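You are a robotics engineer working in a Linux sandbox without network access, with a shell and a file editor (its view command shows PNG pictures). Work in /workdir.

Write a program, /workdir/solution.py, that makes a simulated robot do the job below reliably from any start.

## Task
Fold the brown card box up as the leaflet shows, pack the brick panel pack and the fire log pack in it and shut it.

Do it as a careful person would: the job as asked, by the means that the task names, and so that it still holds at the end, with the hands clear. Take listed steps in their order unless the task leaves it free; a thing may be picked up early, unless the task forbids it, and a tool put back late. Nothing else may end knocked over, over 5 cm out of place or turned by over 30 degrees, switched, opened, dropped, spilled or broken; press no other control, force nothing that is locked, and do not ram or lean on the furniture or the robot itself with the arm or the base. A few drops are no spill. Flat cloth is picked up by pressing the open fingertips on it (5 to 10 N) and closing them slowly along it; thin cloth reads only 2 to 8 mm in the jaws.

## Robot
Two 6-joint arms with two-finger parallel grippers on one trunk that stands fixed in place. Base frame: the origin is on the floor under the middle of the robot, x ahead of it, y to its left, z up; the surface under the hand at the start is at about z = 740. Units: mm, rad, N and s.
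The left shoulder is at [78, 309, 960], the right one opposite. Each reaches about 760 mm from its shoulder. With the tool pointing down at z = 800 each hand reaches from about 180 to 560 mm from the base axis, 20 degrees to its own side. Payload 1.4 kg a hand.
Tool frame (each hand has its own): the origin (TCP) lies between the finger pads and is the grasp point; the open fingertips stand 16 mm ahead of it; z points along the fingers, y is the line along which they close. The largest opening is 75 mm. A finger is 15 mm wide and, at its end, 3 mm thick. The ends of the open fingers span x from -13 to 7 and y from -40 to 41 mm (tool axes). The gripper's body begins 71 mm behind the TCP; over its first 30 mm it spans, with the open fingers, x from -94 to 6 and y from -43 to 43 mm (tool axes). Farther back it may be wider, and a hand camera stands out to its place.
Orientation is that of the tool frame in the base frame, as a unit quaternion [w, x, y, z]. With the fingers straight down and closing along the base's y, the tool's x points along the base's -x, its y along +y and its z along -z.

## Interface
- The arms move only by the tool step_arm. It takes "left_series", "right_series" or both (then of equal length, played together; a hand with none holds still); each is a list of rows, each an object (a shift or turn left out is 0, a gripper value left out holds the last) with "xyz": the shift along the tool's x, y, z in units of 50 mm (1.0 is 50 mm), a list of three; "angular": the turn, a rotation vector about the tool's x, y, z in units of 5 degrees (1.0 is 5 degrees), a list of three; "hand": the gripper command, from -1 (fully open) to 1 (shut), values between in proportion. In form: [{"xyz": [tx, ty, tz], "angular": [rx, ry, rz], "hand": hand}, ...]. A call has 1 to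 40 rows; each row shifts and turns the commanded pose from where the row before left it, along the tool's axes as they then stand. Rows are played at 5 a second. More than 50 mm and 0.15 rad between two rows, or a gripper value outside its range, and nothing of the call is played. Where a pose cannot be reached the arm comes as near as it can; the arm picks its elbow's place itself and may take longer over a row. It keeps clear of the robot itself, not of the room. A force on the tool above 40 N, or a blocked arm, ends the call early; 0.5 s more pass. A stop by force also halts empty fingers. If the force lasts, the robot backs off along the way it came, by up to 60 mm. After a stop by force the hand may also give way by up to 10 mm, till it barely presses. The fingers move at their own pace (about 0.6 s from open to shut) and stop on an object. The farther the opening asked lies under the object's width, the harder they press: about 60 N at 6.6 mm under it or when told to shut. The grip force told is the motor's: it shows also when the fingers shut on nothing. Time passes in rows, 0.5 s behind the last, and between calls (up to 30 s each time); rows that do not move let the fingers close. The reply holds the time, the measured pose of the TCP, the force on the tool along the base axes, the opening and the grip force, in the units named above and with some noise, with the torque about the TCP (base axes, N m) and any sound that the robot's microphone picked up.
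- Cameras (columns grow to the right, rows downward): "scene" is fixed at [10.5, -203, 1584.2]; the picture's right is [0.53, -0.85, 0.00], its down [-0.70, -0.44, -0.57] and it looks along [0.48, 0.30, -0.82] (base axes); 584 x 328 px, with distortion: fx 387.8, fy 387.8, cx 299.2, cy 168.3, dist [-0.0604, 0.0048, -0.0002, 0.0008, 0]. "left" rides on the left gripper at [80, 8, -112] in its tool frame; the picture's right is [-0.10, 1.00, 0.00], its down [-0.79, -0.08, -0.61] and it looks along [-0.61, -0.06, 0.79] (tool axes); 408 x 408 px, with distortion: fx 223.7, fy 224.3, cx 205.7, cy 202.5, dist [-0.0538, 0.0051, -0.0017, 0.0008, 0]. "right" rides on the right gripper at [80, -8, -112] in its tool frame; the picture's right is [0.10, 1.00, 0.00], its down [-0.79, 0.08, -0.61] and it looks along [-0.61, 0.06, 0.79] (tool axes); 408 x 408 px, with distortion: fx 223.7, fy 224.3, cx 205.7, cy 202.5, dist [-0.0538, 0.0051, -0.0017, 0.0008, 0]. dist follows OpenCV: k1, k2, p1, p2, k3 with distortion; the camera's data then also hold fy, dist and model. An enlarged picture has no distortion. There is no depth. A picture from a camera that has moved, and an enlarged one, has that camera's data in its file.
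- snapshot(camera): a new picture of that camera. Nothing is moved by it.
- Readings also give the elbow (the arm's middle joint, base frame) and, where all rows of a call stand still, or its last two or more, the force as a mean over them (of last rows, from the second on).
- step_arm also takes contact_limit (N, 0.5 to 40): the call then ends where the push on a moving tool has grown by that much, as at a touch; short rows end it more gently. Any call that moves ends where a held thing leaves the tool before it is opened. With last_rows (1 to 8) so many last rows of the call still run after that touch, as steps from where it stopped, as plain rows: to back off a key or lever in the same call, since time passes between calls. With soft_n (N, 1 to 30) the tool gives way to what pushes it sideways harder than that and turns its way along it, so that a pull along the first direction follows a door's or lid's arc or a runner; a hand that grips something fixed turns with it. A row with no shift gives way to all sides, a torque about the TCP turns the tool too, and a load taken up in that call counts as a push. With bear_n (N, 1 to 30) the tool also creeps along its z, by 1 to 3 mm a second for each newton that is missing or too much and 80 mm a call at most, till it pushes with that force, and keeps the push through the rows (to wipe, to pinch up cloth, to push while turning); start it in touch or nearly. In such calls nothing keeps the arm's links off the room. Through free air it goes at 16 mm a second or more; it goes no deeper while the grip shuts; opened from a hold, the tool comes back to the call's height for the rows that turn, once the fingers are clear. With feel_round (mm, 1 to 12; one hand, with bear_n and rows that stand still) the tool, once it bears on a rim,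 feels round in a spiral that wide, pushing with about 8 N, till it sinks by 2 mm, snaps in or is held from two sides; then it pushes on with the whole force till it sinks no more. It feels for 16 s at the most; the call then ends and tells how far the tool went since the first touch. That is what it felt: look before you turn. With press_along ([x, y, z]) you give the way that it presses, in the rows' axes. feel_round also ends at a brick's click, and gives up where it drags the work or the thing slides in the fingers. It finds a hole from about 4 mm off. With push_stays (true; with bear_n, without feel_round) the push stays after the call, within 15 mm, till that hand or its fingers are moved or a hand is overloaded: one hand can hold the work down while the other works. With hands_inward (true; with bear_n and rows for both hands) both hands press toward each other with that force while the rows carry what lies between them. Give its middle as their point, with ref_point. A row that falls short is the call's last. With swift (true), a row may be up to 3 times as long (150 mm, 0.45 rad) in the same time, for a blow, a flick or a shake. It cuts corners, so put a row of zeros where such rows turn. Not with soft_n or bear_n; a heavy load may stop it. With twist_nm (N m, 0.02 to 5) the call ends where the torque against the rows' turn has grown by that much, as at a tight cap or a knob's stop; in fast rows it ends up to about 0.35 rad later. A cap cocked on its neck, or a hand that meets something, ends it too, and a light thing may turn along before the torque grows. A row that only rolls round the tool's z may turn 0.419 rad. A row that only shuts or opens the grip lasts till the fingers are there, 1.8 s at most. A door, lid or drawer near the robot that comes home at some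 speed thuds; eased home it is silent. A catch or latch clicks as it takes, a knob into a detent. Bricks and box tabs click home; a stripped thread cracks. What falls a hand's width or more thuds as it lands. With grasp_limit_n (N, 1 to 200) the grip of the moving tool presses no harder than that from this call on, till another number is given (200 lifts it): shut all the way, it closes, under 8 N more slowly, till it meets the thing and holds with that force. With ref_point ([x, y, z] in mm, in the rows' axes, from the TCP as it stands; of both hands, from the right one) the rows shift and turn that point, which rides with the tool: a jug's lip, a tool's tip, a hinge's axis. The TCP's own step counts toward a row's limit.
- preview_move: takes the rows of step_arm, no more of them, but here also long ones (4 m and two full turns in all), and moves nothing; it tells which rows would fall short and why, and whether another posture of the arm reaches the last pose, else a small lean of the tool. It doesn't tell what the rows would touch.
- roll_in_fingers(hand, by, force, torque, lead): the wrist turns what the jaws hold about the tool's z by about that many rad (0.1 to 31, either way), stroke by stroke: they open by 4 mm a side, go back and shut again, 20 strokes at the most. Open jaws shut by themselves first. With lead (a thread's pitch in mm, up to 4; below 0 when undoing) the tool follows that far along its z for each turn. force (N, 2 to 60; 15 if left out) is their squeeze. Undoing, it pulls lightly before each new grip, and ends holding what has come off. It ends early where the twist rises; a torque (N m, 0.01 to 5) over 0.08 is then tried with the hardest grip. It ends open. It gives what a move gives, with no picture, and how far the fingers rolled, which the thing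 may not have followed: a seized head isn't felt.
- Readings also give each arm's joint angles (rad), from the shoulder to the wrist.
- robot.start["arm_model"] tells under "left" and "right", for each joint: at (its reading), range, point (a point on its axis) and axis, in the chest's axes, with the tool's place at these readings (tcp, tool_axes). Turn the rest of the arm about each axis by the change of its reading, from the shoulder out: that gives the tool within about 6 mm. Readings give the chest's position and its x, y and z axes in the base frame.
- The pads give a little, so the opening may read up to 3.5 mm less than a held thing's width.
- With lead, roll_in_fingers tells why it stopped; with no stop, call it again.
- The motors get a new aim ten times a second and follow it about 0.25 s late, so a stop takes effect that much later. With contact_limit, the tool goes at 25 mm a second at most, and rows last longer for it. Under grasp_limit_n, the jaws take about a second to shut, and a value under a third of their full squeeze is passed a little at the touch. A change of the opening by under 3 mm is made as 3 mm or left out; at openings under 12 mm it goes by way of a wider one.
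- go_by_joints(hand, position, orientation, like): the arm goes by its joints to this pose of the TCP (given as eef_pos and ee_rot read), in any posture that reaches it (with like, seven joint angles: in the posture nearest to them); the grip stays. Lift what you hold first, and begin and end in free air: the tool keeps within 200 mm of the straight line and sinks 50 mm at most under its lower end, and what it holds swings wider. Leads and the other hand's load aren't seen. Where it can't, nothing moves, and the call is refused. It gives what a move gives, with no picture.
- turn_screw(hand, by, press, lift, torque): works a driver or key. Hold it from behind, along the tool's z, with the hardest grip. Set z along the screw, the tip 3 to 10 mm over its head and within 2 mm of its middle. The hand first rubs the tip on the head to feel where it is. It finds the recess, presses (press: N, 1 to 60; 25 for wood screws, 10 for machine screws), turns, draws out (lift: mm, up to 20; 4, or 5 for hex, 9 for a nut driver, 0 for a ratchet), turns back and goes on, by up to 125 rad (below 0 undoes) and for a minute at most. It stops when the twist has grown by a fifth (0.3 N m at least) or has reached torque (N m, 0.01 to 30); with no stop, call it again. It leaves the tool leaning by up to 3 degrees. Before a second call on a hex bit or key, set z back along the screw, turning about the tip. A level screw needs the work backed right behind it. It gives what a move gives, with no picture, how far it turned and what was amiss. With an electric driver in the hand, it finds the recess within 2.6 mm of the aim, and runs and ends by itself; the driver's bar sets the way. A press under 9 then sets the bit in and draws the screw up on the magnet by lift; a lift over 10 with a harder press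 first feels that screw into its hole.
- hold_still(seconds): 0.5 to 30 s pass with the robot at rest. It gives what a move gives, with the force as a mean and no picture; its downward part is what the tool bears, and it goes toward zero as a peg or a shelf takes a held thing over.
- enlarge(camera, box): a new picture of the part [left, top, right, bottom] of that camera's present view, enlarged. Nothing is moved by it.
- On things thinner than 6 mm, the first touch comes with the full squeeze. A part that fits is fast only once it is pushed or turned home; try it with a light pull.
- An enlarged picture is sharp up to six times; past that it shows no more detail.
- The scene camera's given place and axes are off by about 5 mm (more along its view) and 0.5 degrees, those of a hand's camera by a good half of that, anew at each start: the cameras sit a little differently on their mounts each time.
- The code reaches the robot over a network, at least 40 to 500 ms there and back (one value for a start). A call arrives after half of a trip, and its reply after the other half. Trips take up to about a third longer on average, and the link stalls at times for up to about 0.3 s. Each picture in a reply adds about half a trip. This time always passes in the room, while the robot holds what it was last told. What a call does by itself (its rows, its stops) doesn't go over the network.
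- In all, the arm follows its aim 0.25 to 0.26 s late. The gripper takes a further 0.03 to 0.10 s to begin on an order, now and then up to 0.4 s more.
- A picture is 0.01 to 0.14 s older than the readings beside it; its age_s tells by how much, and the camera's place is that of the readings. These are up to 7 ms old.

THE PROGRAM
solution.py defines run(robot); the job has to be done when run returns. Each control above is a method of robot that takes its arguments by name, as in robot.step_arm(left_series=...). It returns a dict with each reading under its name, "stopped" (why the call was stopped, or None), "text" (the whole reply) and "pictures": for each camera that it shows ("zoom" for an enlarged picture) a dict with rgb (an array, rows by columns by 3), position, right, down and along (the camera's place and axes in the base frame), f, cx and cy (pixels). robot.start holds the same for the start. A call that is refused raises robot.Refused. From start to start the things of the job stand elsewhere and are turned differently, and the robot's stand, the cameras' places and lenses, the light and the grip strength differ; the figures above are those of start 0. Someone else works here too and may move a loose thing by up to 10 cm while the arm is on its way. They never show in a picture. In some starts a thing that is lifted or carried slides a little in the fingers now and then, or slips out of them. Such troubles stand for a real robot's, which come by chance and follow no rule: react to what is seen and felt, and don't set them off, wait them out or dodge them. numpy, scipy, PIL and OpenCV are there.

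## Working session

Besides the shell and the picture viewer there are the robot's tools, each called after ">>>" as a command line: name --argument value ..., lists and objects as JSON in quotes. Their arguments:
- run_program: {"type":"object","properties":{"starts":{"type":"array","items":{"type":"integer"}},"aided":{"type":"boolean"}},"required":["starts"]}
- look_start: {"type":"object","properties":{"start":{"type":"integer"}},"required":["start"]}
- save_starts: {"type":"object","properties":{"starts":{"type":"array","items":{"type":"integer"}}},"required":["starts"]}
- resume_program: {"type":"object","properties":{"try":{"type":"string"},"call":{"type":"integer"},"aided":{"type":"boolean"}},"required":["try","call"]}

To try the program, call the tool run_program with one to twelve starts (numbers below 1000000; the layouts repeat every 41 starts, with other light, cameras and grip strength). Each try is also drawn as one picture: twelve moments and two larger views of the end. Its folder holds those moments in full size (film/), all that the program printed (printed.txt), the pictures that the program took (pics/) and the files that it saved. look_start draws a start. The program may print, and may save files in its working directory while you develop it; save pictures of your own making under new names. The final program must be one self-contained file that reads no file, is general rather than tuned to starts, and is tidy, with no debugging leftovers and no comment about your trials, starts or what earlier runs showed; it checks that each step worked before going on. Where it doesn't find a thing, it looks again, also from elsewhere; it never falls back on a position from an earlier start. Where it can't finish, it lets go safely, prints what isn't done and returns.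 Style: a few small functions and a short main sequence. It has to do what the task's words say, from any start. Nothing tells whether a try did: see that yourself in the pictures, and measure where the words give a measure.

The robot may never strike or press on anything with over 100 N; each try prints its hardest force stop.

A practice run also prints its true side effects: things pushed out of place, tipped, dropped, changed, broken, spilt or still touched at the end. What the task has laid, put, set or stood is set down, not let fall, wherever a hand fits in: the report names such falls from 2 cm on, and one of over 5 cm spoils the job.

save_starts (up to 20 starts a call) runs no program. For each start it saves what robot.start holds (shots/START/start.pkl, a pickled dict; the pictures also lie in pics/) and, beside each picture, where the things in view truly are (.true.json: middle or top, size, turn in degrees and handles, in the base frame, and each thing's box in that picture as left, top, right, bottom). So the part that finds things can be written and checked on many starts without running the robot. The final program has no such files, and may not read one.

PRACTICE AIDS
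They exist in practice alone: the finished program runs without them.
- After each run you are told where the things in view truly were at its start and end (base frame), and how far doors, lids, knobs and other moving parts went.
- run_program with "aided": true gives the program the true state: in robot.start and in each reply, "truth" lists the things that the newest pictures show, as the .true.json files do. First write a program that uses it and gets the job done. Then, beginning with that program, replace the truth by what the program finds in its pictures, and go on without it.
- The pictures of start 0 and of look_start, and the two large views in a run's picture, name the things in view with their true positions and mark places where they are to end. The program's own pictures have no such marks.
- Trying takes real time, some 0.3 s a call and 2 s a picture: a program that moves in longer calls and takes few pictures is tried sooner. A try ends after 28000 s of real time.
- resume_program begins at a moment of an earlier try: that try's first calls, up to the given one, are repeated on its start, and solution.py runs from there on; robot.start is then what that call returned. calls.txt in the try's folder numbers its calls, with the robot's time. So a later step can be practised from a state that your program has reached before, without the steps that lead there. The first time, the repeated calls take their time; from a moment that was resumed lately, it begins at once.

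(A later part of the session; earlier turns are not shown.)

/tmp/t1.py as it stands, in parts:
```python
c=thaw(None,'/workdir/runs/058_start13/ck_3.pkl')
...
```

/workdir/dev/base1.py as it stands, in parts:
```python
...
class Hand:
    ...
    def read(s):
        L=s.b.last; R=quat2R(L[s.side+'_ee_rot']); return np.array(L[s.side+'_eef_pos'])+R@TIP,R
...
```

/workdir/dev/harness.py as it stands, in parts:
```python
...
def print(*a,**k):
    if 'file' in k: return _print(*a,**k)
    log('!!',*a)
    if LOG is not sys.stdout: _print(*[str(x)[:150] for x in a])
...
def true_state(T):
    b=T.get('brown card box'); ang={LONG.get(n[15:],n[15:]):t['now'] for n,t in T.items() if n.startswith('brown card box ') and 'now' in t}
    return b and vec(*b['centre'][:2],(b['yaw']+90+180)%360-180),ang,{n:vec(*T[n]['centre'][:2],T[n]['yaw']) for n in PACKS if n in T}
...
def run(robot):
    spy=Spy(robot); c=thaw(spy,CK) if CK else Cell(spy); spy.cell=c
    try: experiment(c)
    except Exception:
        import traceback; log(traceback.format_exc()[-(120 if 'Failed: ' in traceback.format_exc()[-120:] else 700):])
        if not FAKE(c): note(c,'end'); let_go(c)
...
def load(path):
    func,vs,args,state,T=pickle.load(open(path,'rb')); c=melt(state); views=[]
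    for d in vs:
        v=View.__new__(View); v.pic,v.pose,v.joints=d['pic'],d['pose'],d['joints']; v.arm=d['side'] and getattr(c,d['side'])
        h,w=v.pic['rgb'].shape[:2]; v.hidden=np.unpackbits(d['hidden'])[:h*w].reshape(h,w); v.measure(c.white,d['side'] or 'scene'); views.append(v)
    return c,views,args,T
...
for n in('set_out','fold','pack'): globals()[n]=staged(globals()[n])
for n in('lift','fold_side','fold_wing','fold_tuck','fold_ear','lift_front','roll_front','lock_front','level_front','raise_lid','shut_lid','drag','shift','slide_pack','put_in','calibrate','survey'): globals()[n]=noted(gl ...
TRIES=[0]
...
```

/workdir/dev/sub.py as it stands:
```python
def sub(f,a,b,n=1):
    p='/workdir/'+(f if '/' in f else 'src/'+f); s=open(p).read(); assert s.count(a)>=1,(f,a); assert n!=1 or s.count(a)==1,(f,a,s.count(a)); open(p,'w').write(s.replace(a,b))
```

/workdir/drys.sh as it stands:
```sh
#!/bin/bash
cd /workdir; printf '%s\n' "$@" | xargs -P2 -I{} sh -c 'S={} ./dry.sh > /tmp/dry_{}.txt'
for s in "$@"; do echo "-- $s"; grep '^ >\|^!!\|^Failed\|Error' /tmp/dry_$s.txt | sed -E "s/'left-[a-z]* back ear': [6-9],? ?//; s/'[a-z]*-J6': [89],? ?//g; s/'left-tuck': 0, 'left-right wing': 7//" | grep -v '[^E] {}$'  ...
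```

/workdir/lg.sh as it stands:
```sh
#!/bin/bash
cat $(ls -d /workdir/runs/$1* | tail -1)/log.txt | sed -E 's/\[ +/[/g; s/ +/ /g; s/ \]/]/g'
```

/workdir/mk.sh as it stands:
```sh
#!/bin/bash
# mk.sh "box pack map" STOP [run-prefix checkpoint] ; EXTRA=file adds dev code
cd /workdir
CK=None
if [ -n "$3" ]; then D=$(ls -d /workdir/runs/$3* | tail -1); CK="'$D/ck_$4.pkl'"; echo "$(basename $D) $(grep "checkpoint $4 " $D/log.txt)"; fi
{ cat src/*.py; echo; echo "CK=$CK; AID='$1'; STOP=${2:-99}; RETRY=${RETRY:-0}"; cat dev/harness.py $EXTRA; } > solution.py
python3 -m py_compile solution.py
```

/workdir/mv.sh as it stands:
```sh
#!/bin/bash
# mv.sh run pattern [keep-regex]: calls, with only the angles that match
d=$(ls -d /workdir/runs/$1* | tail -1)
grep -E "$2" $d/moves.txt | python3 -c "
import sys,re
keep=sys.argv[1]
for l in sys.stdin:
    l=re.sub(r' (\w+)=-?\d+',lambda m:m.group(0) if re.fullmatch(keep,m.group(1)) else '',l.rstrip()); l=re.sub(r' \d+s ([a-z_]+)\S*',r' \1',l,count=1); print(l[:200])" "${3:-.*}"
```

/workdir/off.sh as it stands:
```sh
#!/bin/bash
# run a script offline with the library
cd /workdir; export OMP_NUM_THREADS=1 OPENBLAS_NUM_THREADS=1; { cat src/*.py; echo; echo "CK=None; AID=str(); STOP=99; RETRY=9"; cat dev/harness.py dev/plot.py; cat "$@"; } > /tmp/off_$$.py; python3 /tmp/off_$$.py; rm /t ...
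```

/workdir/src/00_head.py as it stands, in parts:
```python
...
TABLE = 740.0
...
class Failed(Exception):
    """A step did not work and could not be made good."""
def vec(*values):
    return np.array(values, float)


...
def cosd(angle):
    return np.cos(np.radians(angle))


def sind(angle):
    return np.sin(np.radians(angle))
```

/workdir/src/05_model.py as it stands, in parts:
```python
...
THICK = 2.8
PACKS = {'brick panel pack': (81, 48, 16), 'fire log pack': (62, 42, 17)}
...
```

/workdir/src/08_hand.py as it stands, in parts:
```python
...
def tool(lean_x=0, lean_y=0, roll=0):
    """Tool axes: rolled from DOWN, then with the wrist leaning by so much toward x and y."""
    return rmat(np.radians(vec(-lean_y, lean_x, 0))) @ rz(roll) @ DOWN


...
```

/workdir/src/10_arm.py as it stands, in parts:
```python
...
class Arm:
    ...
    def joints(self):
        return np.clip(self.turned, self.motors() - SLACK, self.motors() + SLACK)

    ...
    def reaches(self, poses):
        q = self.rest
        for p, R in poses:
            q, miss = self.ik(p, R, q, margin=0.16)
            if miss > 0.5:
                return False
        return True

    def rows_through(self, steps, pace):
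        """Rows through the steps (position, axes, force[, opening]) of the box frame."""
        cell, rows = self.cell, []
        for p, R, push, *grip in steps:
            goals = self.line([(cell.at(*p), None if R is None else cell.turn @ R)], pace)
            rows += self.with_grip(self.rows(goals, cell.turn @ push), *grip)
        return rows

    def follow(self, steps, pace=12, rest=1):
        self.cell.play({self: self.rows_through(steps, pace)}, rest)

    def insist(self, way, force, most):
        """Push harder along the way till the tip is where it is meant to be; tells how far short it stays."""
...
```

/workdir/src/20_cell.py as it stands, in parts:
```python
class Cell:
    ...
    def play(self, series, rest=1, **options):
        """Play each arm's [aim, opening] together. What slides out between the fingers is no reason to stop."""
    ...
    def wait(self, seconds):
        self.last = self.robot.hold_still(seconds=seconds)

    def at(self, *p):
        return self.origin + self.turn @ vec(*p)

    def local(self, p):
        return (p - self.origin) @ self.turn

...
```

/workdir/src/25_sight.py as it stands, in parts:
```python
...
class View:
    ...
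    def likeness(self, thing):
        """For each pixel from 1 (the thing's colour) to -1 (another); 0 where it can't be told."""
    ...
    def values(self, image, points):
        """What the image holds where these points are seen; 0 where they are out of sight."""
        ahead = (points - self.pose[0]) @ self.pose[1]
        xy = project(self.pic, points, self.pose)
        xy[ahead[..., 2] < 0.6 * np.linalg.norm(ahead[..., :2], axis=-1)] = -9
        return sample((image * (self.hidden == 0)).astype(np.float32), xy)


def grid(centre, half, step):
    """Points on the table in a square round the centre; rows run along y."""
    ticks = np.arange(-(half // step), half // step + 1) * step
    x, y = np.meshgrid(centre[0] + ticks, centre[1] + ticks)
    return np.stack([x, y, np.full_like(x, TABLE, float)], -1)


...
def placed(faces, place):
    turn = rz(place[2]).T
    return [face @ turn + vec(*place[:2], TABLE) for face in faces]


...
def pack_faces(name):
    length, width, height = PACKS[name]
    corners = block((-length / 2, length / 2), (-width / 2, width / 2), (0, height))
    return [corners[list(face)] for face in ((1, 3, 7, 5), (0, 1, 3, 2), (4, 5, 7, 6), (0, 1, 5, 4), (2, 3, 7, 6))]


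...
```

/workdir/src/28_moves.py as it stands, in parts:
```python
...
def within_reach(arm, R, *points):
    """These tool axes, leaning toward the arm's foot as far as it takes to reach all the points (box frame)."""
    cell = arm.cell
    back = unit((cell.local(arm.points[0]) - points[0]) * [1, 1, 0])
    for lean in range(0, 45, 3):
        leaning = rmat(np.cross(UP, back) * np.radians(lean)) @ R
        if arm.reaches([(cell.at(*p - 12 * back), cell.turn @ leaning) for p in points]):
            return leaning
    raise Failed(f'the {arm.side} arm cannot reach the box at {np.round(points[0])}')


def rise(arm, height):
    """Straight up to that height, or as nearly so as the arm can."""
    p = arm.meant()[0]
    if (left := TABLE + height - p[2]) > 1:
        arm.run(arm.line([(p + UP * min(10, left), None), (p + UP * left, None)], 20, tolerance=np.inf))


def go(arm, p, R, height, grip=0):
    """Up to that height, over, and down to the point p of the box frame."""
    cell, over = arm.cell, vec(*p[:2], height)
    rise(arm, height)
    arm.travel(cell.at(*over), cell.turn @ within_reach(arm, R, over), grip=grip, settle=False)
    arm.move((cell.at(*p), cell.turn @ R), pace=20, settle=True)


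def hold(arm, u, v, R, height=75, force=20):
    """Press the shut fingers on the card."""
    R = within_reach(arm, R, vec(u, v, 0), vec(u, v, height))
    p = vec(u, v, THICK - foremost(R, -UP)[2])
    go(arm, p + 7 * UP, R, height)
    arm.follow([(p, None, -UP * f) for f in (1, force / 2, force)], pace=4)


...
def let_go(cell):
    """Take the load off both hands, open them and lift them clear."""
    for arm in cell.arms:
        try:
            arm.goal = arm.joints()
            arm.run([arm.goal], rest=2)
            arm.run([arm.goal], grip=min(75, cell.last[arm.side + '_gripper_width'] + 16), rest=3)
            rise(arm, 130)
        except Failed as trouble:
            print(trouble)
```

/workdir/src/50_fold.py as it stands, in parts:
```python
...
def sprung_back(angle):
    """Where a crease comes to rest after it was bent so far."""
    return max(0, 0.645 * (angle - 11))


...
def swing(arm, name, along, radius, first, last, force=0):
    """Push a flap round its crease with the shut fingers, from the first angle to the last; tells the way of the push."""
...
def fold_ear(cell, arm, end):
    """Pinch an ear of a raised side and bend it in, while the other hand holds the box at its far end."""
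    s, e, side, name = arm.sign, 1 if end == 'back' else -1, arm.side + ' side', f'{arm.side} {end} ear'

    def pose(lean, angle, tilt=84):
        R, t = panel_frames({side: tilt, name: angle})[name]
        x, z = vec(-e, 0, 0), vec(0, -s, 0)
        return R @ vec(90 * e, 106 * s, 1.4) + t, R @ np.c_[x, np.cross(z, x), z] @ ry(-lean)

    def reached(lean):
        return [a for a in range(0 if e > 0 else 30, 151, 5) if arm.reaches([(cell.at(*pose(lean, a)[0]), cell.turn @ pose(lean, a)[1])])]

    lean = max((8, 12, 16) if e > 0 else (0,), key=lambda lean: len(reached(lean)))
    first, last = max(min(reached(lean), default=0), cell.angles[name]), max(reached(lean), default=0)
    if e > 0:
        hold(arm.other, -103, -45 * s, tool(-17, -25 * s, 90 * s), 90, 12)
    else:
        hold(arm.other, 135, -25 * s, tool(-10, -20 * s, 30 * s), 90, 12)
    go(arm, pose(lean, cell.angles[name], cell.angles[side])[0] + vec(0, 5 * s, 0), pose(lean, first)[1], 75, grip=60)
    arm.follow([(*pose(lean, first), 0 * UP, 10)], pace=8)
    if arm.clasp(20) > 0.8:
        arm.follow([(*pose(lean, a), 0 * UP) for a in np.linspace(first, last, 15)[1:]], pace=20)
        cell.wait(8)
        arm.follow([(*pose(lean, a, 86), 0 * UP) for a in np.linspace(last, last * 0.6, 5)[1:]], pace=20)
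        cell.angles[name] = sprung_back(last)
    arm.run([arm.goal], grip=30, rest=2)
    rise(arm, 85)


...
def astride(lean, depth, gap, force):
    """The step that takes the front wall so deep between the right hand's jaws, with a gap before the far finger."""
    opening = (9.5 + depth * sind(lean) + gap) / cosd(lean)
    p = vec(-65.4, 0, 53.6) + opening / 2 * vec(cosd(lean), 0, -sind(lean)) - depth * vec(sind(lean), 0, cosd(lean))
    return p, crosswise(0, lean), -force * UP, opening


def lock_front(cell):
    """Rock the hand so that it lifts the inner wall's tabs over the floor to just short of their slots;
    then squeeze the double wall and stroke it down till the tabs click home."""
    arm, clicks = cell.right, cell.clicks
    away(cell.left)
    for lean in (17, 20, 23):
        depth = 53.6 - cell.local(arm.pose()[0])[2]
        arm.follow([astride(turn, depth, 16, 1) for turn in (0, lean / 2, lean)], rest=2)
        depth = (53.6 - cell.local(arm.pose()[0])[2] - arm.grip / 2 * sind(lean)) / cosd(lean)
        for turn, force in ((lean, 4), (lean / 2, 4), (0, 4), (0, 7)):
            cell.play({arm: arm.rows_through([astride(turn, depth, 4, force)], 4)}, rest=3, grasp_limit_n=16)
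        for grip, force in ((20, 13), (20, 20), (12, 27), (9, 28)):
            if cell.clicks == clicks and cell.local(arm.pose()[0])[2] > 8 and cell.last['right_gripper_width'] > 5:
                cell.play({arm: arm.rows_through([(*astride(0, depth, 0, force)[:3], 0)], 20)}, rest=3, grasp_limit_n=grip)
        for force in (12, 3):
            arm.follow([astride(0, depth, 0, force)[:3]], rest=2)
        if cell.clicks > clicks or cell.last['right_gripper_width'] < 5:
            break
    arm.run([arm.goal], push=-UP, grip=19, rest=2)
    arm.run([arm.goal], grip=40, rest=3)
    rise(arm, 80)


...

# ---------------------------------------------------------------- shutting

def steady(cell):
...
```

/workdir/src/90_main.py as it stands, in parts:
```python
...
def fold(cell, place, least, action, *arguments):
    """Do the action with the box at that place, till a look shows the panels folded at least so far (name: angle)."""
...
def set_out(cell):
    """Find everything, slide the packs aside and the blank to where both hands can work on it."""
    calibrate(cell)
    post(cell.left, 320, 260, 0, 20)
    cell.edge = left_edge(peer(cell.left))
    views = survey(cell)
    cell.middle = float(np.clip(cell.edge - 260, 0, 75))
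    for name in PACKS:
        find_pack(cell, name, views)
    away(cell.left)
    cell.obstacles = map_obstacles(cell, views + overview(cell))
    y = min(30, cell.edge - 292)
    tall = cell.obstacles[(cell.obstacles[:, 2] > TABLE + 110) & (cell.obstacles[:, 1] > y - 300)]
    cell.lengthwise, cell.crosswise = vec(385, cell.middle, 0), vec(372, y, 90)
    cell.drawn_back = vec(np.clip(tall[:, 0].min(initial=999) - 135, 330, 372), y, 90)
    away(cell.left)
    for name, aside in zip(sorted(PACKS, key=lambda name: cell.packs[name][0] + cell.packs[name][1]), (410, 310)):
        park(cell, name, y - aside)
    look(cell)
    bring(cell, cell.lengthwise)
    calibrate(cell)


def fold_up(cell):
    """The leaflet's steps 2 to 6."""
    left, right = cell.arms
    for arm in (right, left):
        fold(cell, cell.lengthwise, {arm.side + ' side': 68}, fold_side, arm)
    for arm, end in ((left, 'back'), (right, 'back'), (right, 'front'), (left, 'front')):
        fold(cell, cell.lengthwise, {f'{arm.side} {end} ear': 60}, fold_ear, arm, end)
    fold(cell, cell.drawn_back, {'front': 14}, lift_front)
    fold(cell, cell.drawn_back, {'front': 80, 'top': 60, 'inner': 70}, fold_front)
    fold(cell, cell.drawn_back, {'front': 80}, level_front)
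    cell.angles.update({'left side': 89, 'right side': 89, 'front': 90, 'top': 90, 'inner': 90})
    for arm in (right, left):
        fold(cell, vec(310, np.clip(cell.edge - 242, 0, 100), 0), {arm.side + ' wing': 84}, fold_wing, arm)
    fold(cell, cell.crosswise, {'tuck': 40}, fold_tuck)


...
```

```bash
cd /workdir; cat > /tmp/ed.py <<'E'
exec(open('dev/sub.py').read())
sub('50_fold.py','''        depth = 53.6 - cell.local(arm.pose()[0])[2]
        arm.follow([astride(turn, depth, 16, 1) for turn in (0, lean / 2, lean)], rest=2)
        depth = (53.6 - cell.local(arm.pose()[0])[2] - arm.grip / 2 * sind(lean)) / cosd(lean)
        for turn, force in ((lean, 4), (lean / 2, 4), (0, 4), (0, 7)):
            cell.play({arm: arm.rows_through([astride(turn, depth, 4, force)], 4)}, rest=3, grasp_limit_n=16)
        for grip, force in ((20, 13), (20, 20), (12, 27), (9, 28)):
''','''        depth = min(35, 53.6 - cell.local(arm.pose()[0])[2])
        arm.follow([astride(turn, depth, 16, 1) for turn in (0, lean / 2, lean)], rest=2)
        depth = min(33, (53.6 - cell.local(arm.pose()[0])[2] - arm.grip / 2 * sind(lean)) / cosd(lean))
        for turn, force in ((lean, 4), (lean / 2, 2.5), (0, 0.5)):
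            cell.play({arm: arm.rows_through([astride(turn, depth, 4, force)], 4)}, rest=3, grasp_limit_n=16)
        for grip, force in ((20, 2), (20, 13), (20, 20), (12, 27), (9, 28)):
''')
sub('50_fold.py','''for a in range(0 if e > 0 else 30, 151, 5)''','''for a in range(0 if e > 0 else 35, 151, 5)''')
sub('50_fold.py','''max((8, 12, 16) if e > 0 else (0,), key''','''max((8, 12, 16) if e > 0 else (10,), key''')
sub('50_fold.py','''# ---------------------------------------------------------------- shutting
''','''def press_ear(cell, arm):
    """Bend a back ear all the way in, now that the front wall holds its side: the back wall would jam under its tip."""
    s, name = arm.sign, arm.side + ' back ear'
    hold(arm.other, 0, -32 * s, tool(-12, -17 * s), 85)
    go(arm, vec(105, 52 * s, 37), tool(-8, 16 * s), 85)
    arm.insist(swing(arm, name, 112 * s, 42, 55, 155, 1.5), 1.5, 4)
    cell.wait(8)
    swing(arm, name, 112 * s, 42, 155, 80)
    cell.angles[name] = sprung_back(155)
    rise(arm, 85)


# ---------------------------------------------------------------- shutting
''')
sub('90_main.py','''    for arm in (right, left):
        fold(cell, vec(310, np.clip(cell.edge - 242, 0, 100), 0), {arm.side + ' wing': 84}, fold_wing, arm)
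''','''    near = vec(310, np.clip(cell.edge - 242, 0, 100), 0)
    for arm in (right, left):
        fold(cell, near, {arm.side + ' back ear': 82}, press_ear, arm)
    for arm in (right, left):
        fold(cell, near, {arm.side + ' wing': 84}, fold_wing, arm)
''')
sub('90_main.py','vec(385, cell.middle, 0)','vec(390, cell.middle, 0)')
sub('28_moves.py','''        try:
            arm.goal = arm.joints()
            arm.run([arm.goal], rest=2)
            arm.run([arm.goal], grip=min(75, cell.last[arm.side + '_gripper_width'] + 16), rest=3)
            rise(arm, 130)
        except Failed as trouble:
            print(trouble)
''','''        arm.goal = arm.joints()
        for step in (lambda: arm.run([arm.goal], rest=2),
                     lambda: arm.run([], grip=cell.last[arm.side + '_gripper_width'] + 16, rest=3), lambda: rise(arm, 130)):
            try:
                step()
            except Failed as trouble:
                print(trouble)
''')
sub('dev/harness.py',"'level_front',","'level_front','press_ear',")
E
python3 /tmp/ed.py; ./mk.sh "box pack map" 99; time ./drys.sh 0 9 13
```

```text
-- 0
 > calibrate {'hands': 23} (array([383.7, 62.5, 835.]), ['run', 'rise', 'post', 'away', 'looks_at_blank'])
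 > press_ear right {'left-left side': 6, 'left-guard': 9} (array([310., 32., 745.]), ['follow', 'hold', 'press_ear', 'g', 'fold'])
 > press_ear left {'left-left side': 6, 'left-guard': 9, 'right-right side': 6, 'right-guard': 9} (array([310., 32., 745.]), ['run', 'rise', 'post', 'overview', 'look']) (array([310., -32., 745.]), ['
 > lift right wing {'right-right side': 6, 'right-guard': 9} (array([310., -32., 745.]), ['run', 'rise', 'post', 'overview', 'look'])
 > DONE {}
-- 9
 > calibrate {'hands': 21} (array([380.9, 96.1, 810.]), ['run', 'travel', 'looks_at_blank', 'calibrate', 'g'])
!! the left arm cannot reach the box at [-90. 85. 75.]
-- 13
!! the left arm cannot reach the box at [-90. 85. 75.]
real	1m41.130s
user	2m56.518s
sys	0m0.611s
```

```bash
cd /workdir; cat > /tmp/ed.py <<'E'
exec(open('dev/sub.py').read())
sub('50_fold.py','''        return [a for a in range(0 if e > 0 else 35, 151, 5) if arm.reaches([(cell.at(*pose(lean, a)[0]), cell.turn @ pose(lean, a)[1])])]

    lean = max((8, 12, 16) if e > 0 else (10,), key=lambda lean: len(reached(lean)))
''','''        return [a for a in range(0 if e > 0 else 35, 151, 5)
                if arm.reaches([(cell.at(*pose(lean, b)[0]), cell.turn @ pose(lean, a)[1]) for b in (a, a if a > 50 else 0)])]

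    lean = max((8, 12, 16) if e > 0 else (10, 5, 0), key=lambda lean: min(len(reached(lean)), 31 if e > 0 else 22))
''')
sub('50_fold.py',"pose(lean, first)[1], 75, grip=60)","pose(lean, first)[1], 75, grip=66)")
sub('50_fold.py','''    hold(arm.other, 0, -32 * s, tool(-12, -17 * s), 85)
    go(arm, vec(105, 52 * s, 37), tool(-8, 16 * s), 85)''','''    hold(arm.other, 10, -28 * s, tool(0, -14 * s), 85)
    go(arm, vec(105, 52 * s, 37), tool(-4, 20 * s), 85)''')
E
python3 /tmp/ed.py; ./mk.sh "box pack map" 99; time ./drys.sh 0 9 13 16
```

```text
-- 0
 > calibrate {'hands': 23} (array([383.7, 62.5, 835.]), ['run', 'rise', 'post', 'away', 'looks_at_blank'])
 > press_ear right {'left-left back ear': 4}
 > press_ear left {'left-left back ear': 4, 'right-right back ear': 5}
 > lift right wing {'right-right back ear': 5}
 > DONE {}
-- 9
 > calibrate {'hands': 21} (array([380.9, 96.1, 810.]), ['run', 'travel', 'looks_at_blank', 'calibrate', 'g'])
!! the left arm cannot reach the box at [-90. 85. 75.]
-- 13
 > lift front {'left-right back ear': 9}
 > roll_front {'left-right back ear': 9}
 > press_ear right {'left-left back ear': 4}
 > press_ear left {'left-left back ear': 4, 'right-right back ear': 5}
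 > lift right wing {'hands': 20, 'right-right back ear': 5} (array([320. , 72. , 743.5]), ['run', 'travel', 'post', 'overview', 'look'])
 > lift left wing {'right-right wing': 9}
 > fold_wing left {'right-right wing': 9}
 > shift {'right-right wing': 9}
 > DONE {}
-- 16
 > lift front {'left-right back ear': 9}
 > roll_front {'left-right back ear': 9}
 > press_ear right {'left-left back ear': 4}
 > press_ear left {'left-left back ear': 4, 'right-right back ear': 5}
 > lift right wing {'hands': 20, 'right-right back ear': 5} (array([320. , 72. , 743.5]), ['run', 'travel', 'post', 'overview', 'look'])
 > lift left wing {'right-right wing': 9}
 > fold_wing left {'right-right wing': 9}
 > shift {'right-right wing': 9}
 > DONE {}
real	2m42.579s
user	5m1.216s
sys	0m0.812s
```

```bash
cd /workdir; cat > /tmp/ed.py <<'E'
exec(open('dev/sub.py').read())
sub('28_moves.py','''    raise Failed(f'the {arm.side} arm cannot reach the box at {np.round(points[0])}')
''','''    return R
''')
sub('50_fold.py','''hold(arm.other, 10, -28 * s, tool(0, -14 * s), 85)''','''hold(arm.other, 2, -28 * s, tool(-6, -15 * s), 85)''')
E
python3 /tmp/ed.py; ./mk.sh "box pack map" 99; time ./drys.sh 9 13;  ./mk.sh "box pack map" 99 064_start13 10
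```

```text
-- 9
 > calibrate {'hands': 21} (array([380.9, 96.1, 810.]), ['run', 'travel', 'looks_at_blank', 'calibrate', 'g'])
 > lift front {'left-right back ear': 9}
 > roll_front {'left-right back ear': 9}
 > lock_front {'hands': 24} (array([330. , -27.2, 763.1]), ['run', 'travel', 'post', 'away', 'lock_front'])
 > DONE {}
-- 13
 > lift front {'left-right back ear': 9}
 > roll_front {'left-right back ear': 9}
 > lift right wing {'hands': 24} (array([312. , 72. , 744.2]), ['run', 'travel', 'post', 'overview', 'look'])
 > lift left wing {'right-right wing': 9}
 > fold_wing left {'right-right wing': 9}
 > shift {'right-right wing': 9}
 > DONE {}
064_start13 == checkpoint 10 call 692 1331s
real	1m34.919s
user	3m0.596s
sys	0m0.417s
```

>>> resume_program --try "064_start13" --call 692 --aided true

```text
start 13: the program ran to its end; ended at 1972 s after 328 calls; force stops 0; side effects: none; picture: runs/065_start13/film.png
truly, at the start (base frame, mm): brown card box middle [416.0, 214.0, 741.0], turned -112.0 degrees; brick panel pack middle [484.0, -58.0, 748.0], turned 139.0 degrees; brown card box inside top [417.0, 213.0, 743.0], turned -112.0 degrees; fire log pack middle [728.0, 72.0, 748.0], turned 9.0 degrees; brown card box front wall middle [332.0, 247.0, 741.0], turned to -0.0 degrees (shut 90.0, open 0.0); brown card box wall top middle [305.0, 258.0, 741.0], turned to -0.0 degrees (shut 90.0, open 0.0); brown card box inner wall middle [279.0, 269.0, 741.0], turned to -0.0 degrees (shut 90.0, open 0.0); brown card box left front ear middle [370.0, 342.0, 741.0], turned to -0.0 degrees (shut 90.0, open 0.0); brown card box right front ear middle [294.0, 153.0, 741.0], turned to -0.0 degrees (shut 90.0, open 0.0); brown card box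 left side middle [453.0, 309.0, 741.0], turned to -0.0 degrees (shut 90.0, open 0.0); brown card box right side middle [378.0, 119.0, 741.0], turned to -0.0 degrees (shut 90.0, open 0.0); brown card box back wall middle [499.0, 181.0, 741.0], turned to -0.0 degrees (shut 90.0, open 0.0); brown card box left back ear middle [536.0, 276.0, 741.0], turned to 0.0 degrees (shut 90.0, open 0.0); brown card box right back ear middle [461.0, 86.0, 741.0], turned to 0.0 degrees (shut 90.0, open 0.0); stair tread middle [533.0, -592.0, 773.0], turned -94.0 degrees; stair tread middle [533.0, -270.0, 773.0], turned 96.0 degrees
truly, at the end (base frame, mm): brown card box wall top middle [371.0, -33.0, 793.0], turned to 89.8 degrees (shut 90.0, open 0.0); brown card box front wall middle [371.0, -37.0, 767.0], turned to 89.4 degrees (shut 90.0, open 0.0); brown card box lid flap middle [371.0, -25.0, 770.0], turned to 86.8 degrees (shut 90.0, open 0.0); brown card box inner wall middle [371.0, -29.0, 767.0], turned to 89.4 degrees (shut 90.0, open 0.0); brown card box lid middle [372.0, 35.0, 792.0], turned to 93.0 degrees (shut 90.0, open 0.0); brown card box left lid wing middle [300.0, 33.0, 773.0], turned to 89.6 degrees (shut 90.0, open 0.0); brown card box left side middle [295.0, 29.0, 767.0], turned to 89.4 degrees (shut 90.0, open 0.0); brass tie rod middle [555.0, -158.0, 836.0], turned 90.0 degrees; brown card box right side middle [449.0, 27.0, 767.0], turned to 89.4 degrees (shut 90.0, open 0.0); brown card box back wall middle [373.0, 93.0, 767.0], turned to 87.9 degrees (shut 90.0, open 0.0); stair tread middle [533.0, -270.0, 773.0], turned 96.0 degrees
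truly, parts that move: brown card box front wall turns from 90 (shut) to 0 (open) degrees: -0 at the start, -0 to 93.3 on the way, 89.4 at the end; brown card box wall top turns from 90 (shut) to 0 (open) degrees: -0 at the start, -0 to 95.9 on the way, 89.8 at the end; brown card box inner wall turns from 90 (shut) to 0 (open) degrees: -0 at the start, -0 to 107.4 on the way, 89.4 at the end; brown card box left front ear turns from 90 (shut) to 0 (open) degrees: -0 at the start, -0 to 111 on the way, 89.6 at the end; brown card box right front ear turns from 90 (shut) to 0 (open) degrees: -0 at the start, -0 to 110.2 on the way, 89.6 at the end; brown card box left side turns from 90 (shut) to 0 (open) degrees: -0 at the start, -0 to 89.9 on the way, 89.4 at the end; brown card box right side turns from 90 (shut) to 0 (open) degrees: -0 at the start, -0 to 89.9 on the way, 89.4 at the end; brown card box back wall turns from 90 (shut) to 0 (open) degrees: -0 at the start, -0.5 to 90.9 on the way, 87.9 at the end
```

```bash
cd /workdir; ./lg.sh 065_start13 | sed -E 's/front=89 inner=89 //; s/LFE=90 LS=89 //; s/RFE=90 RS=89 //; s/ top=90//' | cut -c1-170; ./mv.sh 065_start13 'raise_lid|shut_lid' 'back|lid|tuck|.W' | cut -c1-170
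```

```text
 > shift #705 box(309,100;0) LBE=72 RBE=88
 box v1 0.88 d[2. 2. 0.] 
 > press_ear right #728 box(309,100;0) LBE=72 RBE=102
 box v2 0.88 d[2. 3. 0.] RBE=105/102
== checkpoint 11 call 735 1416s
 > press_ear left #750 box(309,100;0) LBE=99 RBE=102
 box v3 0.88 d[3.5 3. 0.] LBE=93/99
== checkpoint 12 call 757 1465s
 > lift right wing #775 box(309,99;1) LBE=99 RBE=102 RW=42
 > fold_wing right #784 box(309,99;1) LBE=99 RBE=102 RW=90
 box v4 0.88 d[2. 2.5 -1.] RW=85/90
== checkpoint 13 call 791 1533s
 > lift left wing #808 box(309,99;0) LBE=99 LW=23 RBE=102 RW=90
 > fold_wing left #818 box(309,99;0) LBE=99 LW=90 RBE=102 RW=90
 box v5 0.87 d[1. 2. -0.2] LW=80/90
== checkpoint 14 call 825 1601s
 > shift #837 box(370,29;90) LBE=99 LW=90 RBE=102 RW=90
 box v6 0.88 d[0.5 -2. 0.] 
 > lift tuck #863 box(371,27;90) LBE=99 LW=90 RBE=102 RW=90 tuck=16
 > fold_tuck #872 box(371,27;90) LBE=99 LW=90 RBE=102 RW=90 tuck=57
 box v7 0.88 d[1.5 -3. 0.] tuck=57/57
== checkpoint 15 call 879 1700s
 pack v8 fire True 0.27 [336. -282. -27.] d[3.5 -2.5 0.]
 > put_in fire log pack #903 box(370,26;90) LBE=99 LW=90 RBE=102 RW=90 tuck=57
 box v9 0.79 d[1. -2. -0.5] 
 pack v10 fire False 0.13 [399. 29. 90.]
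== checkpoint 16 call 918 1768s
 pack v11 bric True 0.47 [335. -376. 93.] d[2. -7. 0.]
 > put_in brick panel pack #941 box(370,26;90) LBE=99 LW=90 RBE=102 RW=90 tuck=57
 box v12 0.71 d[1.5 -2.5 0.] 
 pack v13 bric True 0.49 [342. 31. -90.] d[1.5 2. 0.]
== checkpoint 17 call 956 1838s
 > raise_lid #973 box(370,27;91 tilt3) LBE=99 LW=90 RBE=102 RW=90 tuck=57
 box v14 0.71 d[0.5 -3. 0.] back=22/21
== checkpoint 18 call 979 1889s
 > shut_lid #1015 box(372,28;89) back=88 LBE=92 LW=90 lid=93 RBE=92 RW=90 tuck=87
 box v15 0.89 d[-0.5 -2. 0.] back=83/88 lid=94/93
== checkpoint 19 call 1020 1972s
 > DONE #1020 box(372,28;89) back=88 LBE=92 LW=90 lid=93 RBE=92 RW=90 tuck=87
#958 go R[-61.7 5.9 61.1] e[-2.8 5.9 -2.] w0.0 box(370,26;90) LW=90 RW=90 tuck=57
#960 steady R[-62. 3.7 54.7] e[-3. 3.6 -2.4] w0.0 box(370,26;90) LW=90 RW=90 tuck=57
#961 travel L[263.2 0.6 84.4] e[-0.1 0.6 -5.6] w30.0 box(370,26;90) LW=90 RW=90 tuck=57
#962 go L[262.8 0.5 41.9] e[-0.4 0.5 -5.4] w26.9 box(370,26;90) LW=90 RW=90 tuck=57
#963 settle L[263.1 -2.5 46.4] e[-0.2 -2.5 -0.9] w26.9 box(370,26;90) LW=90 RW=90 tuck=57
#964 settle L[262.6 -1.9 46.5] e[-0.7 -1.9 -0.8] w26.9 box(370,26;90) LW=90 RW=90 tuck=57
#965 settle L[262.1 -3.3 48.2] e[-1.2 -3.3 0.9] w26.9 box(370,26;90) LW=90 RW=90 tuck=57
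#966 settle L[264.2 -3.8 46.7] e[0.9 -3.8 -0.6] w26.9 box(370,26;90) LW=90 RW=90 tuck=57
#967 raise_lid L[241.4 -1.2 13.6] e[-1.5 -1.2 -2.8] w26.9 box(370,26;90) LW=90 RW=90 tuck=57
#968 clasp L[240.7 -1. 12.5] e[-2.2 -1. -4.] w2.6 box(370,26;90) LW=90 RW=90 tuck=56
#969 raise_lid L[127.4 -4.3 179.7] e[7.5 -4.3 6.8] w2.6 box(371,27;90 tilt5) LW=90 lid=11 RW=90 tuck=46
#970 wait box(371,27;90 tilt5) LW=90 lid=11 RW=90 tuck=47
#971 raise_lid L[213.2 0.6 106.1] e[4.3 0.6 1.1] w2.6 box(370,28;90 tilt3) LW=90 lid=1 RW=90 tuck=60
#972 raise_lid L[207.9 -1.4 107.3] e[-1. -1.4 2.3] w29.6 box(370,28;91 tilt3) LW=90 RW=90 tuck=57
#973 raise_lid L[209.1 -1.8 157.6] e[-1. -1.8 3.6] w29.6 box(370,27;91 tilt3) LW=90 RW=90 tuck=57
#981 go R[-60. 0.4 61.7] e[-1.1 0.4 -1.3] w0.6 box(370,24;90) back=21 LW=90 RW=90 tuck=57
#986 steady R[-61. 1. 55.7] e[-2.1 1. -1.4] w0.0 box(370,24;90) back=21 LW=90 RW=90 tuck=57
#987 travel L[289. -2.5 136.6] e[-1. -2.5 1.6] w69.0 box(370,24;90) back=21 LW=90 RW=90 tuck=57
#988 go L[288.4 -1.1 33.3] e[-1.6 -1.1 1.3] w69.0 box(370,24;90) back=21 LW=90 RW=90 tuck=57
#989 settle L[288.5 0.2 31.4] e[-1.5 0.2 -0.6] w69.0 box(370,24;90) back=21 LW=90 RW=90 tuck=57
#990 settle L[290.2 -2.4 31.6] e[0.2 -2.4 -0.4] w69.0 box(370,24;90) back=21 LW=90 RW=90 tuck=57
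#991 settle L[290. -0.4 31.5] e[-0. -0.4 -0.5] w69.0 box(370,24;90) back=21 LW=90 RW=90 tuck=57
#992 shut_lid L[227.8 -4.3 58.6] e[2.2 -4.3 1.6] w68.9 box(370,24;90) back=21 LW=90 lid=2 RW=90 tuck=56
#993 shut_lid L[152.8 -3.9 96.7] e[-1.7 -3.9 3.8] w68.9 box(370,24;90) back=59 LW=90 lid=9 RW=90 tuck=56
#994 shut_lid L[82.5 -1.7 94.2] e[-2.8 -1.7 2.8] w68.9 box(370,24;90) back=91 LW=90 lid=10 RW=90 tuck=56
#995 shut_lid L[64.2 -0.8 84.2] e[1.3 -0.8 0.6] w68.9 box(370,24;90) back=91 LW=90 lid=29 RW=90 tuck=56
#996 shut_lid L[53.7 -0.2 75.7] e[0.9 -0.2 0.7] w69.0 box(370,24;90) back=91 LW=90 lid=42 RW=90 tuck=56
#997 shut_lid L[46.6 0.2 67.5] e[0.5 0.2 0.6] w69.0 box(370,24;90) back=91 LW=90 lid=53 RW=90 tuck=56
#998 shut_lid R[-98.4 -2. 107.9] e[1.6 -2. 2.9] w0.6 box(370,23;90) back=91 LW=90 lid=53 RW=90 tuck=56
#999 shut_lid L[38.5 -1.3 62.2] e[-0.7 -1.3 0.7] w69.0 box(371,19;90) back=91 LW=90 lid=59 RW=90 tuck=56
#1000 shut_lid R[-71.9 0.5 100.9] e[-0.8 0.5 -1.6] w0.6 box(371,19;90) back=91 LW=90 lid=60 RW=90 tuck=59
#1001 settle R[-69.1 -3.4 106.] e[1.9 -3.4 3.5] w0.6 box(371,19;90) back=91 LW=90 lid=60 RW=90 tuck=57
#1002 settle R[-70. -1.5 102.6] e[1. -1.5 0.1] w0.6 box(371,19;90) back=91 LW=90 lid=60 RW=90 tuck=58
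#1003 settle R[-71. -0.9 102.5] e[-0. -0.9 -0.] w0.6 box(371,19;90) back=91 LW=90 lid=60 RW=90 tuck=58
#1004 shut_lid L[39. -3. 60.2] e[-0.2 -3. -1.2] w69.0 R[-65.5 0.9 89.1] e[-1.8 0.9 -1.3] w0.6 box(372,19;90) back=88 LW=90 lid=66 RW=90 tuck=71
#1005 shut_lid L[38.3 -3.8 60.6] e[-0.9 -3.8 -0.9] w69.0 R[-59.7 0.7 83.9] e[-0.3 0.6 -0.9] w0.6 box(372,23;90) back=86 LW=90 lid=69 RW=90 tuck=76
#1006 shut_lid L[37.3 -3.7 60.7] e[-1.9 -3.7 -0.7] w69.0 R[-55.2 0.9 81.] e[-0.6 0.8 0.2] w0.6 box(372,23;90) back=86 LW=90 lid=69 RW=90 tuck=87
#1007 shut_lid L[36.3 -3.6 61.] e[-2.7 -3.6 0.] w69.1 R[-49. 1. 77.3] e[0.7 1. 1.1] w0.6 box(372,23;90) back=86 LW=90 lid=70 RW=90 tuck=102
#1008 shut_lid L[35.5 -4.8 59.6] e[-2.4 -4.8 2.] w69.1 R[-48.7 1.3 67.6] e[3.4 1.3 3.5] w0.6 box(372,24;90) back=86 LW=90 lid=74 RW=90 tuck=103
#1009 shut_lid L[38.8 -4.7 55.9] e[1.6 -4.7 1.9] w69.0 box(372,28;89) back=87 LW=90 lid=79 RW=90 tuck=94
#1010 shut_lid R[-100.6 2.5 69.3] e[-0.6 2.5 -0.7] w0.6 box(372,28;89) back=87 LW=90 lid=79 RW=90 tuck=94
#1013 shut_lid L[37.1 -4.2 44.9] e[2.3 -4.2 -0.1] w69.0 box(372,28;89) back=88 LW=90 lid=92 RW=90 tuck=88
#1014 shut_lid L[37.5 -3.3 42.8] e[2.7 -3.3 -2.2] w69.1 box(372,28;89) back=88 LW=90 lid=93 RW=90 tuck=87
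#1015 shut_lid L[81.6 -1. 161.] e[1.6 -1.1 1.] w69.0 box(372,28;89) back=88 LW=90 lid=93 RW=90 tuck=87
```

View /workdir/runs/065_start13/film.png

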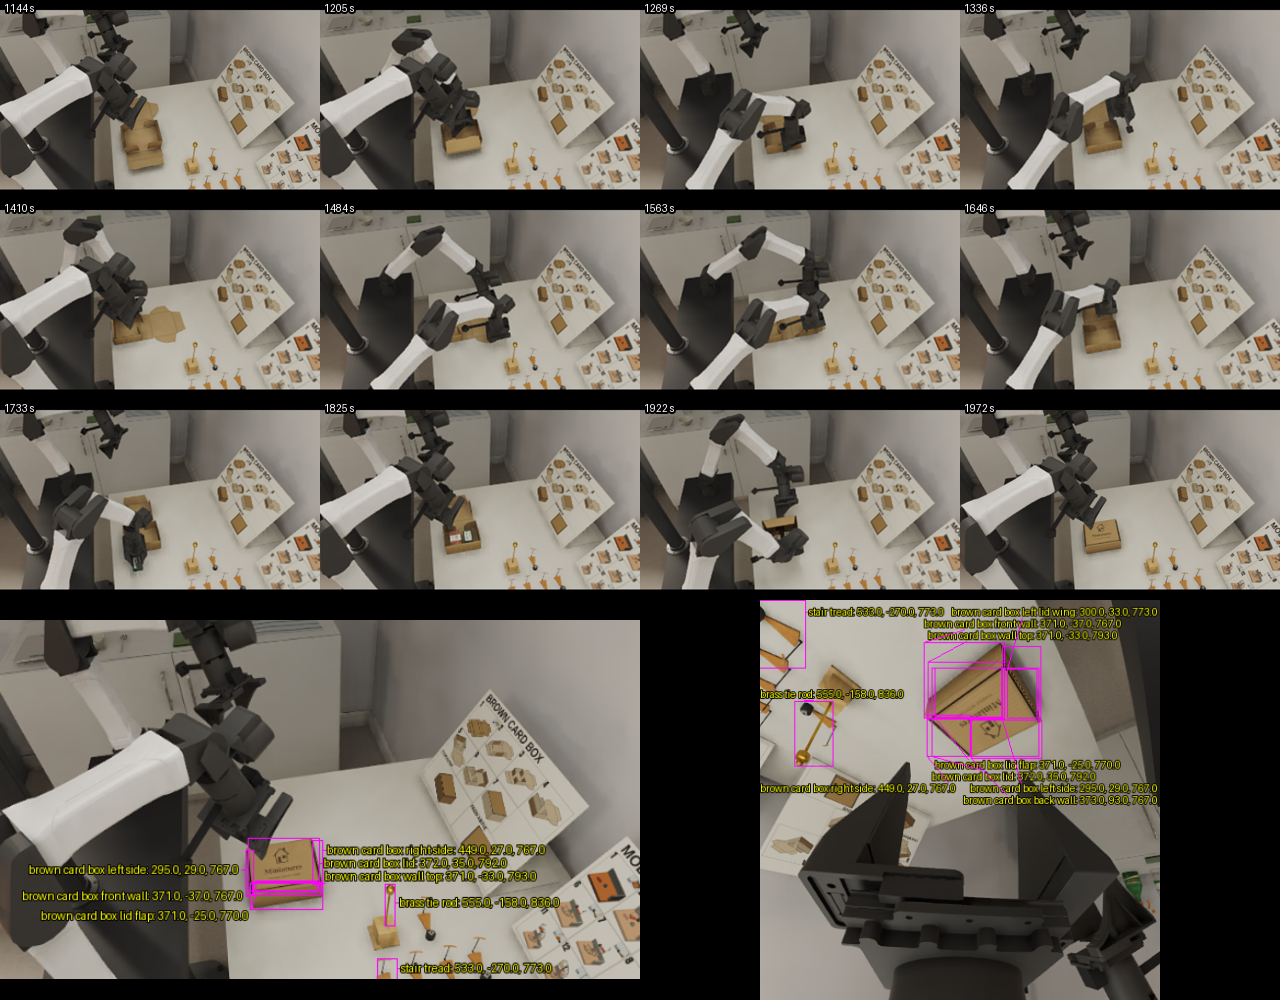

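```bash
cd /workdir; sed -i 's/swing(arm, name, 112 \* s, 42, 55, 155, 1.5)/swing(arm, name, 112 * s, 42, 55, 147, 1.5)/; s/swing(arm, name, 112 \* s, 42, 155, 80)/swing(arm, name, 112 * s, 42, 147, 80)/; s/sprung_back(155)/sprung_back(147)/' src/50_fold.py; for r in 058_start0 058_start9 058_start13 064 065; do echo "-- $r"; ./lg.sh $r | grep -E '^ (pack|map|edge|calib)' | cut -c1-100; done; ls runs/*/v*_pack.pkl | wc -l; cat dev/plot.py | head -40
```

```text
-- 058_start0
 calib v2 12 0.64 d[-0. 0. -0.] 
 edge v3 224.0
 pack v4 bric True 0.37 [437. -188. -82.] d[10. -1. -2.]
 pack v5 fire True 0.27 [567. -209. -74.] d[3. -3.5 -1.]
 map v6 16068 [555. -309.]
 pack v7 bric True 0.39 [437. -188. -82.] d[8. -0.5 -0.5]
 pack v8 bric True 0.46 [322. -475. -133.] d[4.5 -7. 1.8]
 pack v9 fire True 0.31 [567. -209. -74.] d[2. -2.5 2.]
 pack v10 fire False 0.13 [325. -380. -74.]
 calib v14 12 0.77 d[0. 0.1 -0.] 
-- 058_start9
 calib v2 11 0.65 d[0. -0. 0.] 
 edge v3 316.0
 pack v4 bric True 0.27 [590. -63. 35.] d[13. 4. -0.5]
 pack v5 fire False 0.21 None
 map v6 19640 [455. -208.]
 pack v7 fire True 0.32 [463. -139. 76.] d[4. -2. 1.2]
 pack v8 fire False 0.20 [325. -380. 76.]
 pack v9 fire False 0.24 [319. -376. 36.]
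 pack v10 fire False 0.24 [305. -400. 36.]
 pack v11 bric True 0.31 [590. -63. 35.] d[14. 8. -1.2]
 pack v12 bric True 0.48 [274. -281. 16.] d[6. -1. -1.]
 calib v17 12 0.64 d[-0.2 0.2 0.] 
-- 058_start13
 calib v2 9 0.64 d[-0. -0. 0.1] 
 edge v3 364.0
 pack v4 bric True 0.31 [484. -58. 139.] d[7. 7. -1.]
 pack v5 fire False 0.15 None
 map v6 27334 [555. -158.]
 pack v7 bric True 0.37 [484. -58. 139.] d[2. 1. -0.2]
 pack v8 bric True 0.45 [335. -376. 93.] d[-1.5 -2.5 -0.8]
 pack v9 fire True 0.29 [728. 72. 9.] d[1. -2.5 0.]
 pack v10 fire False 0.18 [666.8 37.9 9.]
 pack v11 fire True 0.27 [673. 41. 4.] d[-6. -1. -4.]
 pack v12 fire False 0.11 [325. -280. 4.]
 calib v16 11 0.66 d[-0.2 -0.1 -0.1] 
-- 064
 pack v9 fire True 0.27 [336. -282. -27.] d[3.5 -3. -0.8]
 pack v11 fire False 0.15 [397. 33. 90.]
 pack v12 bric True 0.46 [335. -376. 93.] d[2. -8.5 -0.8]
 pack v14 bric True 0.50 [339. 36. -90.] d[1. 0.5 0.]
-- 065
 pack v8 fire True 0.27 [336. -282. -27.] d[3.5 -2.5 0.]
 pack v10 fire False 0.13 [399. 29. 90.]
 pack v11 bric True 0.47 [335. -376. 93.] d[2. -7. 0.]
 pack v13 bric True 0.49 [342. 31. -90.] d[1.5 2. 0.]
30
def scatter(sets,cols=6,w=280,h=200):
    ims=[]
    for name,x,y in sets:
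        im=np.full((h,w,3),255,np.uint8); x=np.array(x);y=np.array(y)
        x0,x1,y0,y1=x.min(),x.max()+1e-9,y.min(),y.max()+1e-9
        X=lambda v:int(8+(v-x0)/(x1-x0)*(w-16)); Y=lambda v:int(h-8-(v-y0)/(y1-y0)*(h-40))
        cv2.line(im,(0,Y(0)),(w,Y(0)),(200,200,200)); cv2.line(im,(X(0),0),(X(0),h),(200,200,200))
        for a,c in zip(x,y): cv2.circle(im,(X(a),Y(c)),1,(200,0,0),-1)
        cv2.putText(im,f'{name} x[{x0:.2g},{x1:.2g}] y[{y0:.2g},{y1:.2g}]',(2,14),0,0.4,(0,0,0)); cv2.rectangle(im,(0,0),(w,h),(0,0,0)); ims.append(im)
    while len(ims)%cols: ims.append(ims[0]*0)
    cv2.imwrite('/workdir/pics/a.png',np.vstack([np.hstack(ims[i:i+cols]) for i in range(0,len(ims),cols)]))
```

```bash
cd /workdir; cat > dev/v2.py <<'E'
import glob
recs=sys.argv[1:] or os.environ['R'].split()
ims=[]
for r in recs:
    run_,n=r.split(':'); f=glob.glob(f'/workdir/runs/{run_}*/v{int(n):03d}_pack.pkl')[0]
    c,views,(name,centre,reach),T=load(f); t=true_state(T)[2][name]
    P=grid(t,62,0.8); inbox=np.abs(c.local(vec(*t[:2],TABLE))[:2]).max()<64; P[...,2]+=PACKS[name][2]+THICK*inbox
    v=max(views,key=lambda v:v.values(np.ones_like(v.light),P).mean()/np.linalg.norm(v.pose[0]-P[70,70]))
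    rgb=np.stack([v.values(v.pic['rgb'][...,k].astype(np.float32),P) for k in range(3)],-1).astype(np.uint8)
    L=v.values(v.likeness(name),P); L=np.stack([127+127*L]*3,-1).astype(np.uint8)
    o=((placed(pack_faces(name),t)[0][:,:2]-P[0,0,:2])/0.8).astype(np.int32); cv2.polylines(L,[o],True,(255,0,0))
    im=np.vstack([rgb,L]); im=np.ascontiguousarray(im); cv2.putText(im,r[-6:],(2,12),0,0.4,(0,0,255)); ims.append(im)
while len(ims)%7: ims.append(ims[0]*0)
cv2.imwrite('/workdir/pics/a.png',np.vstack([np.hstack(ims[i:i+7]) for i in range(0,len(ims),7)])[...,::-1])
E
R="058_start0:4 058_start0:8 058_start9:4 058_start9:11 058_start13:7 065:11 065:13 058_start0:5 058_start0:10 058_start9:5 058_start9:8 058_start13:5 058_start13:12 065:10" ./off.sh dev/v2.py
```

```text
(no output)
```

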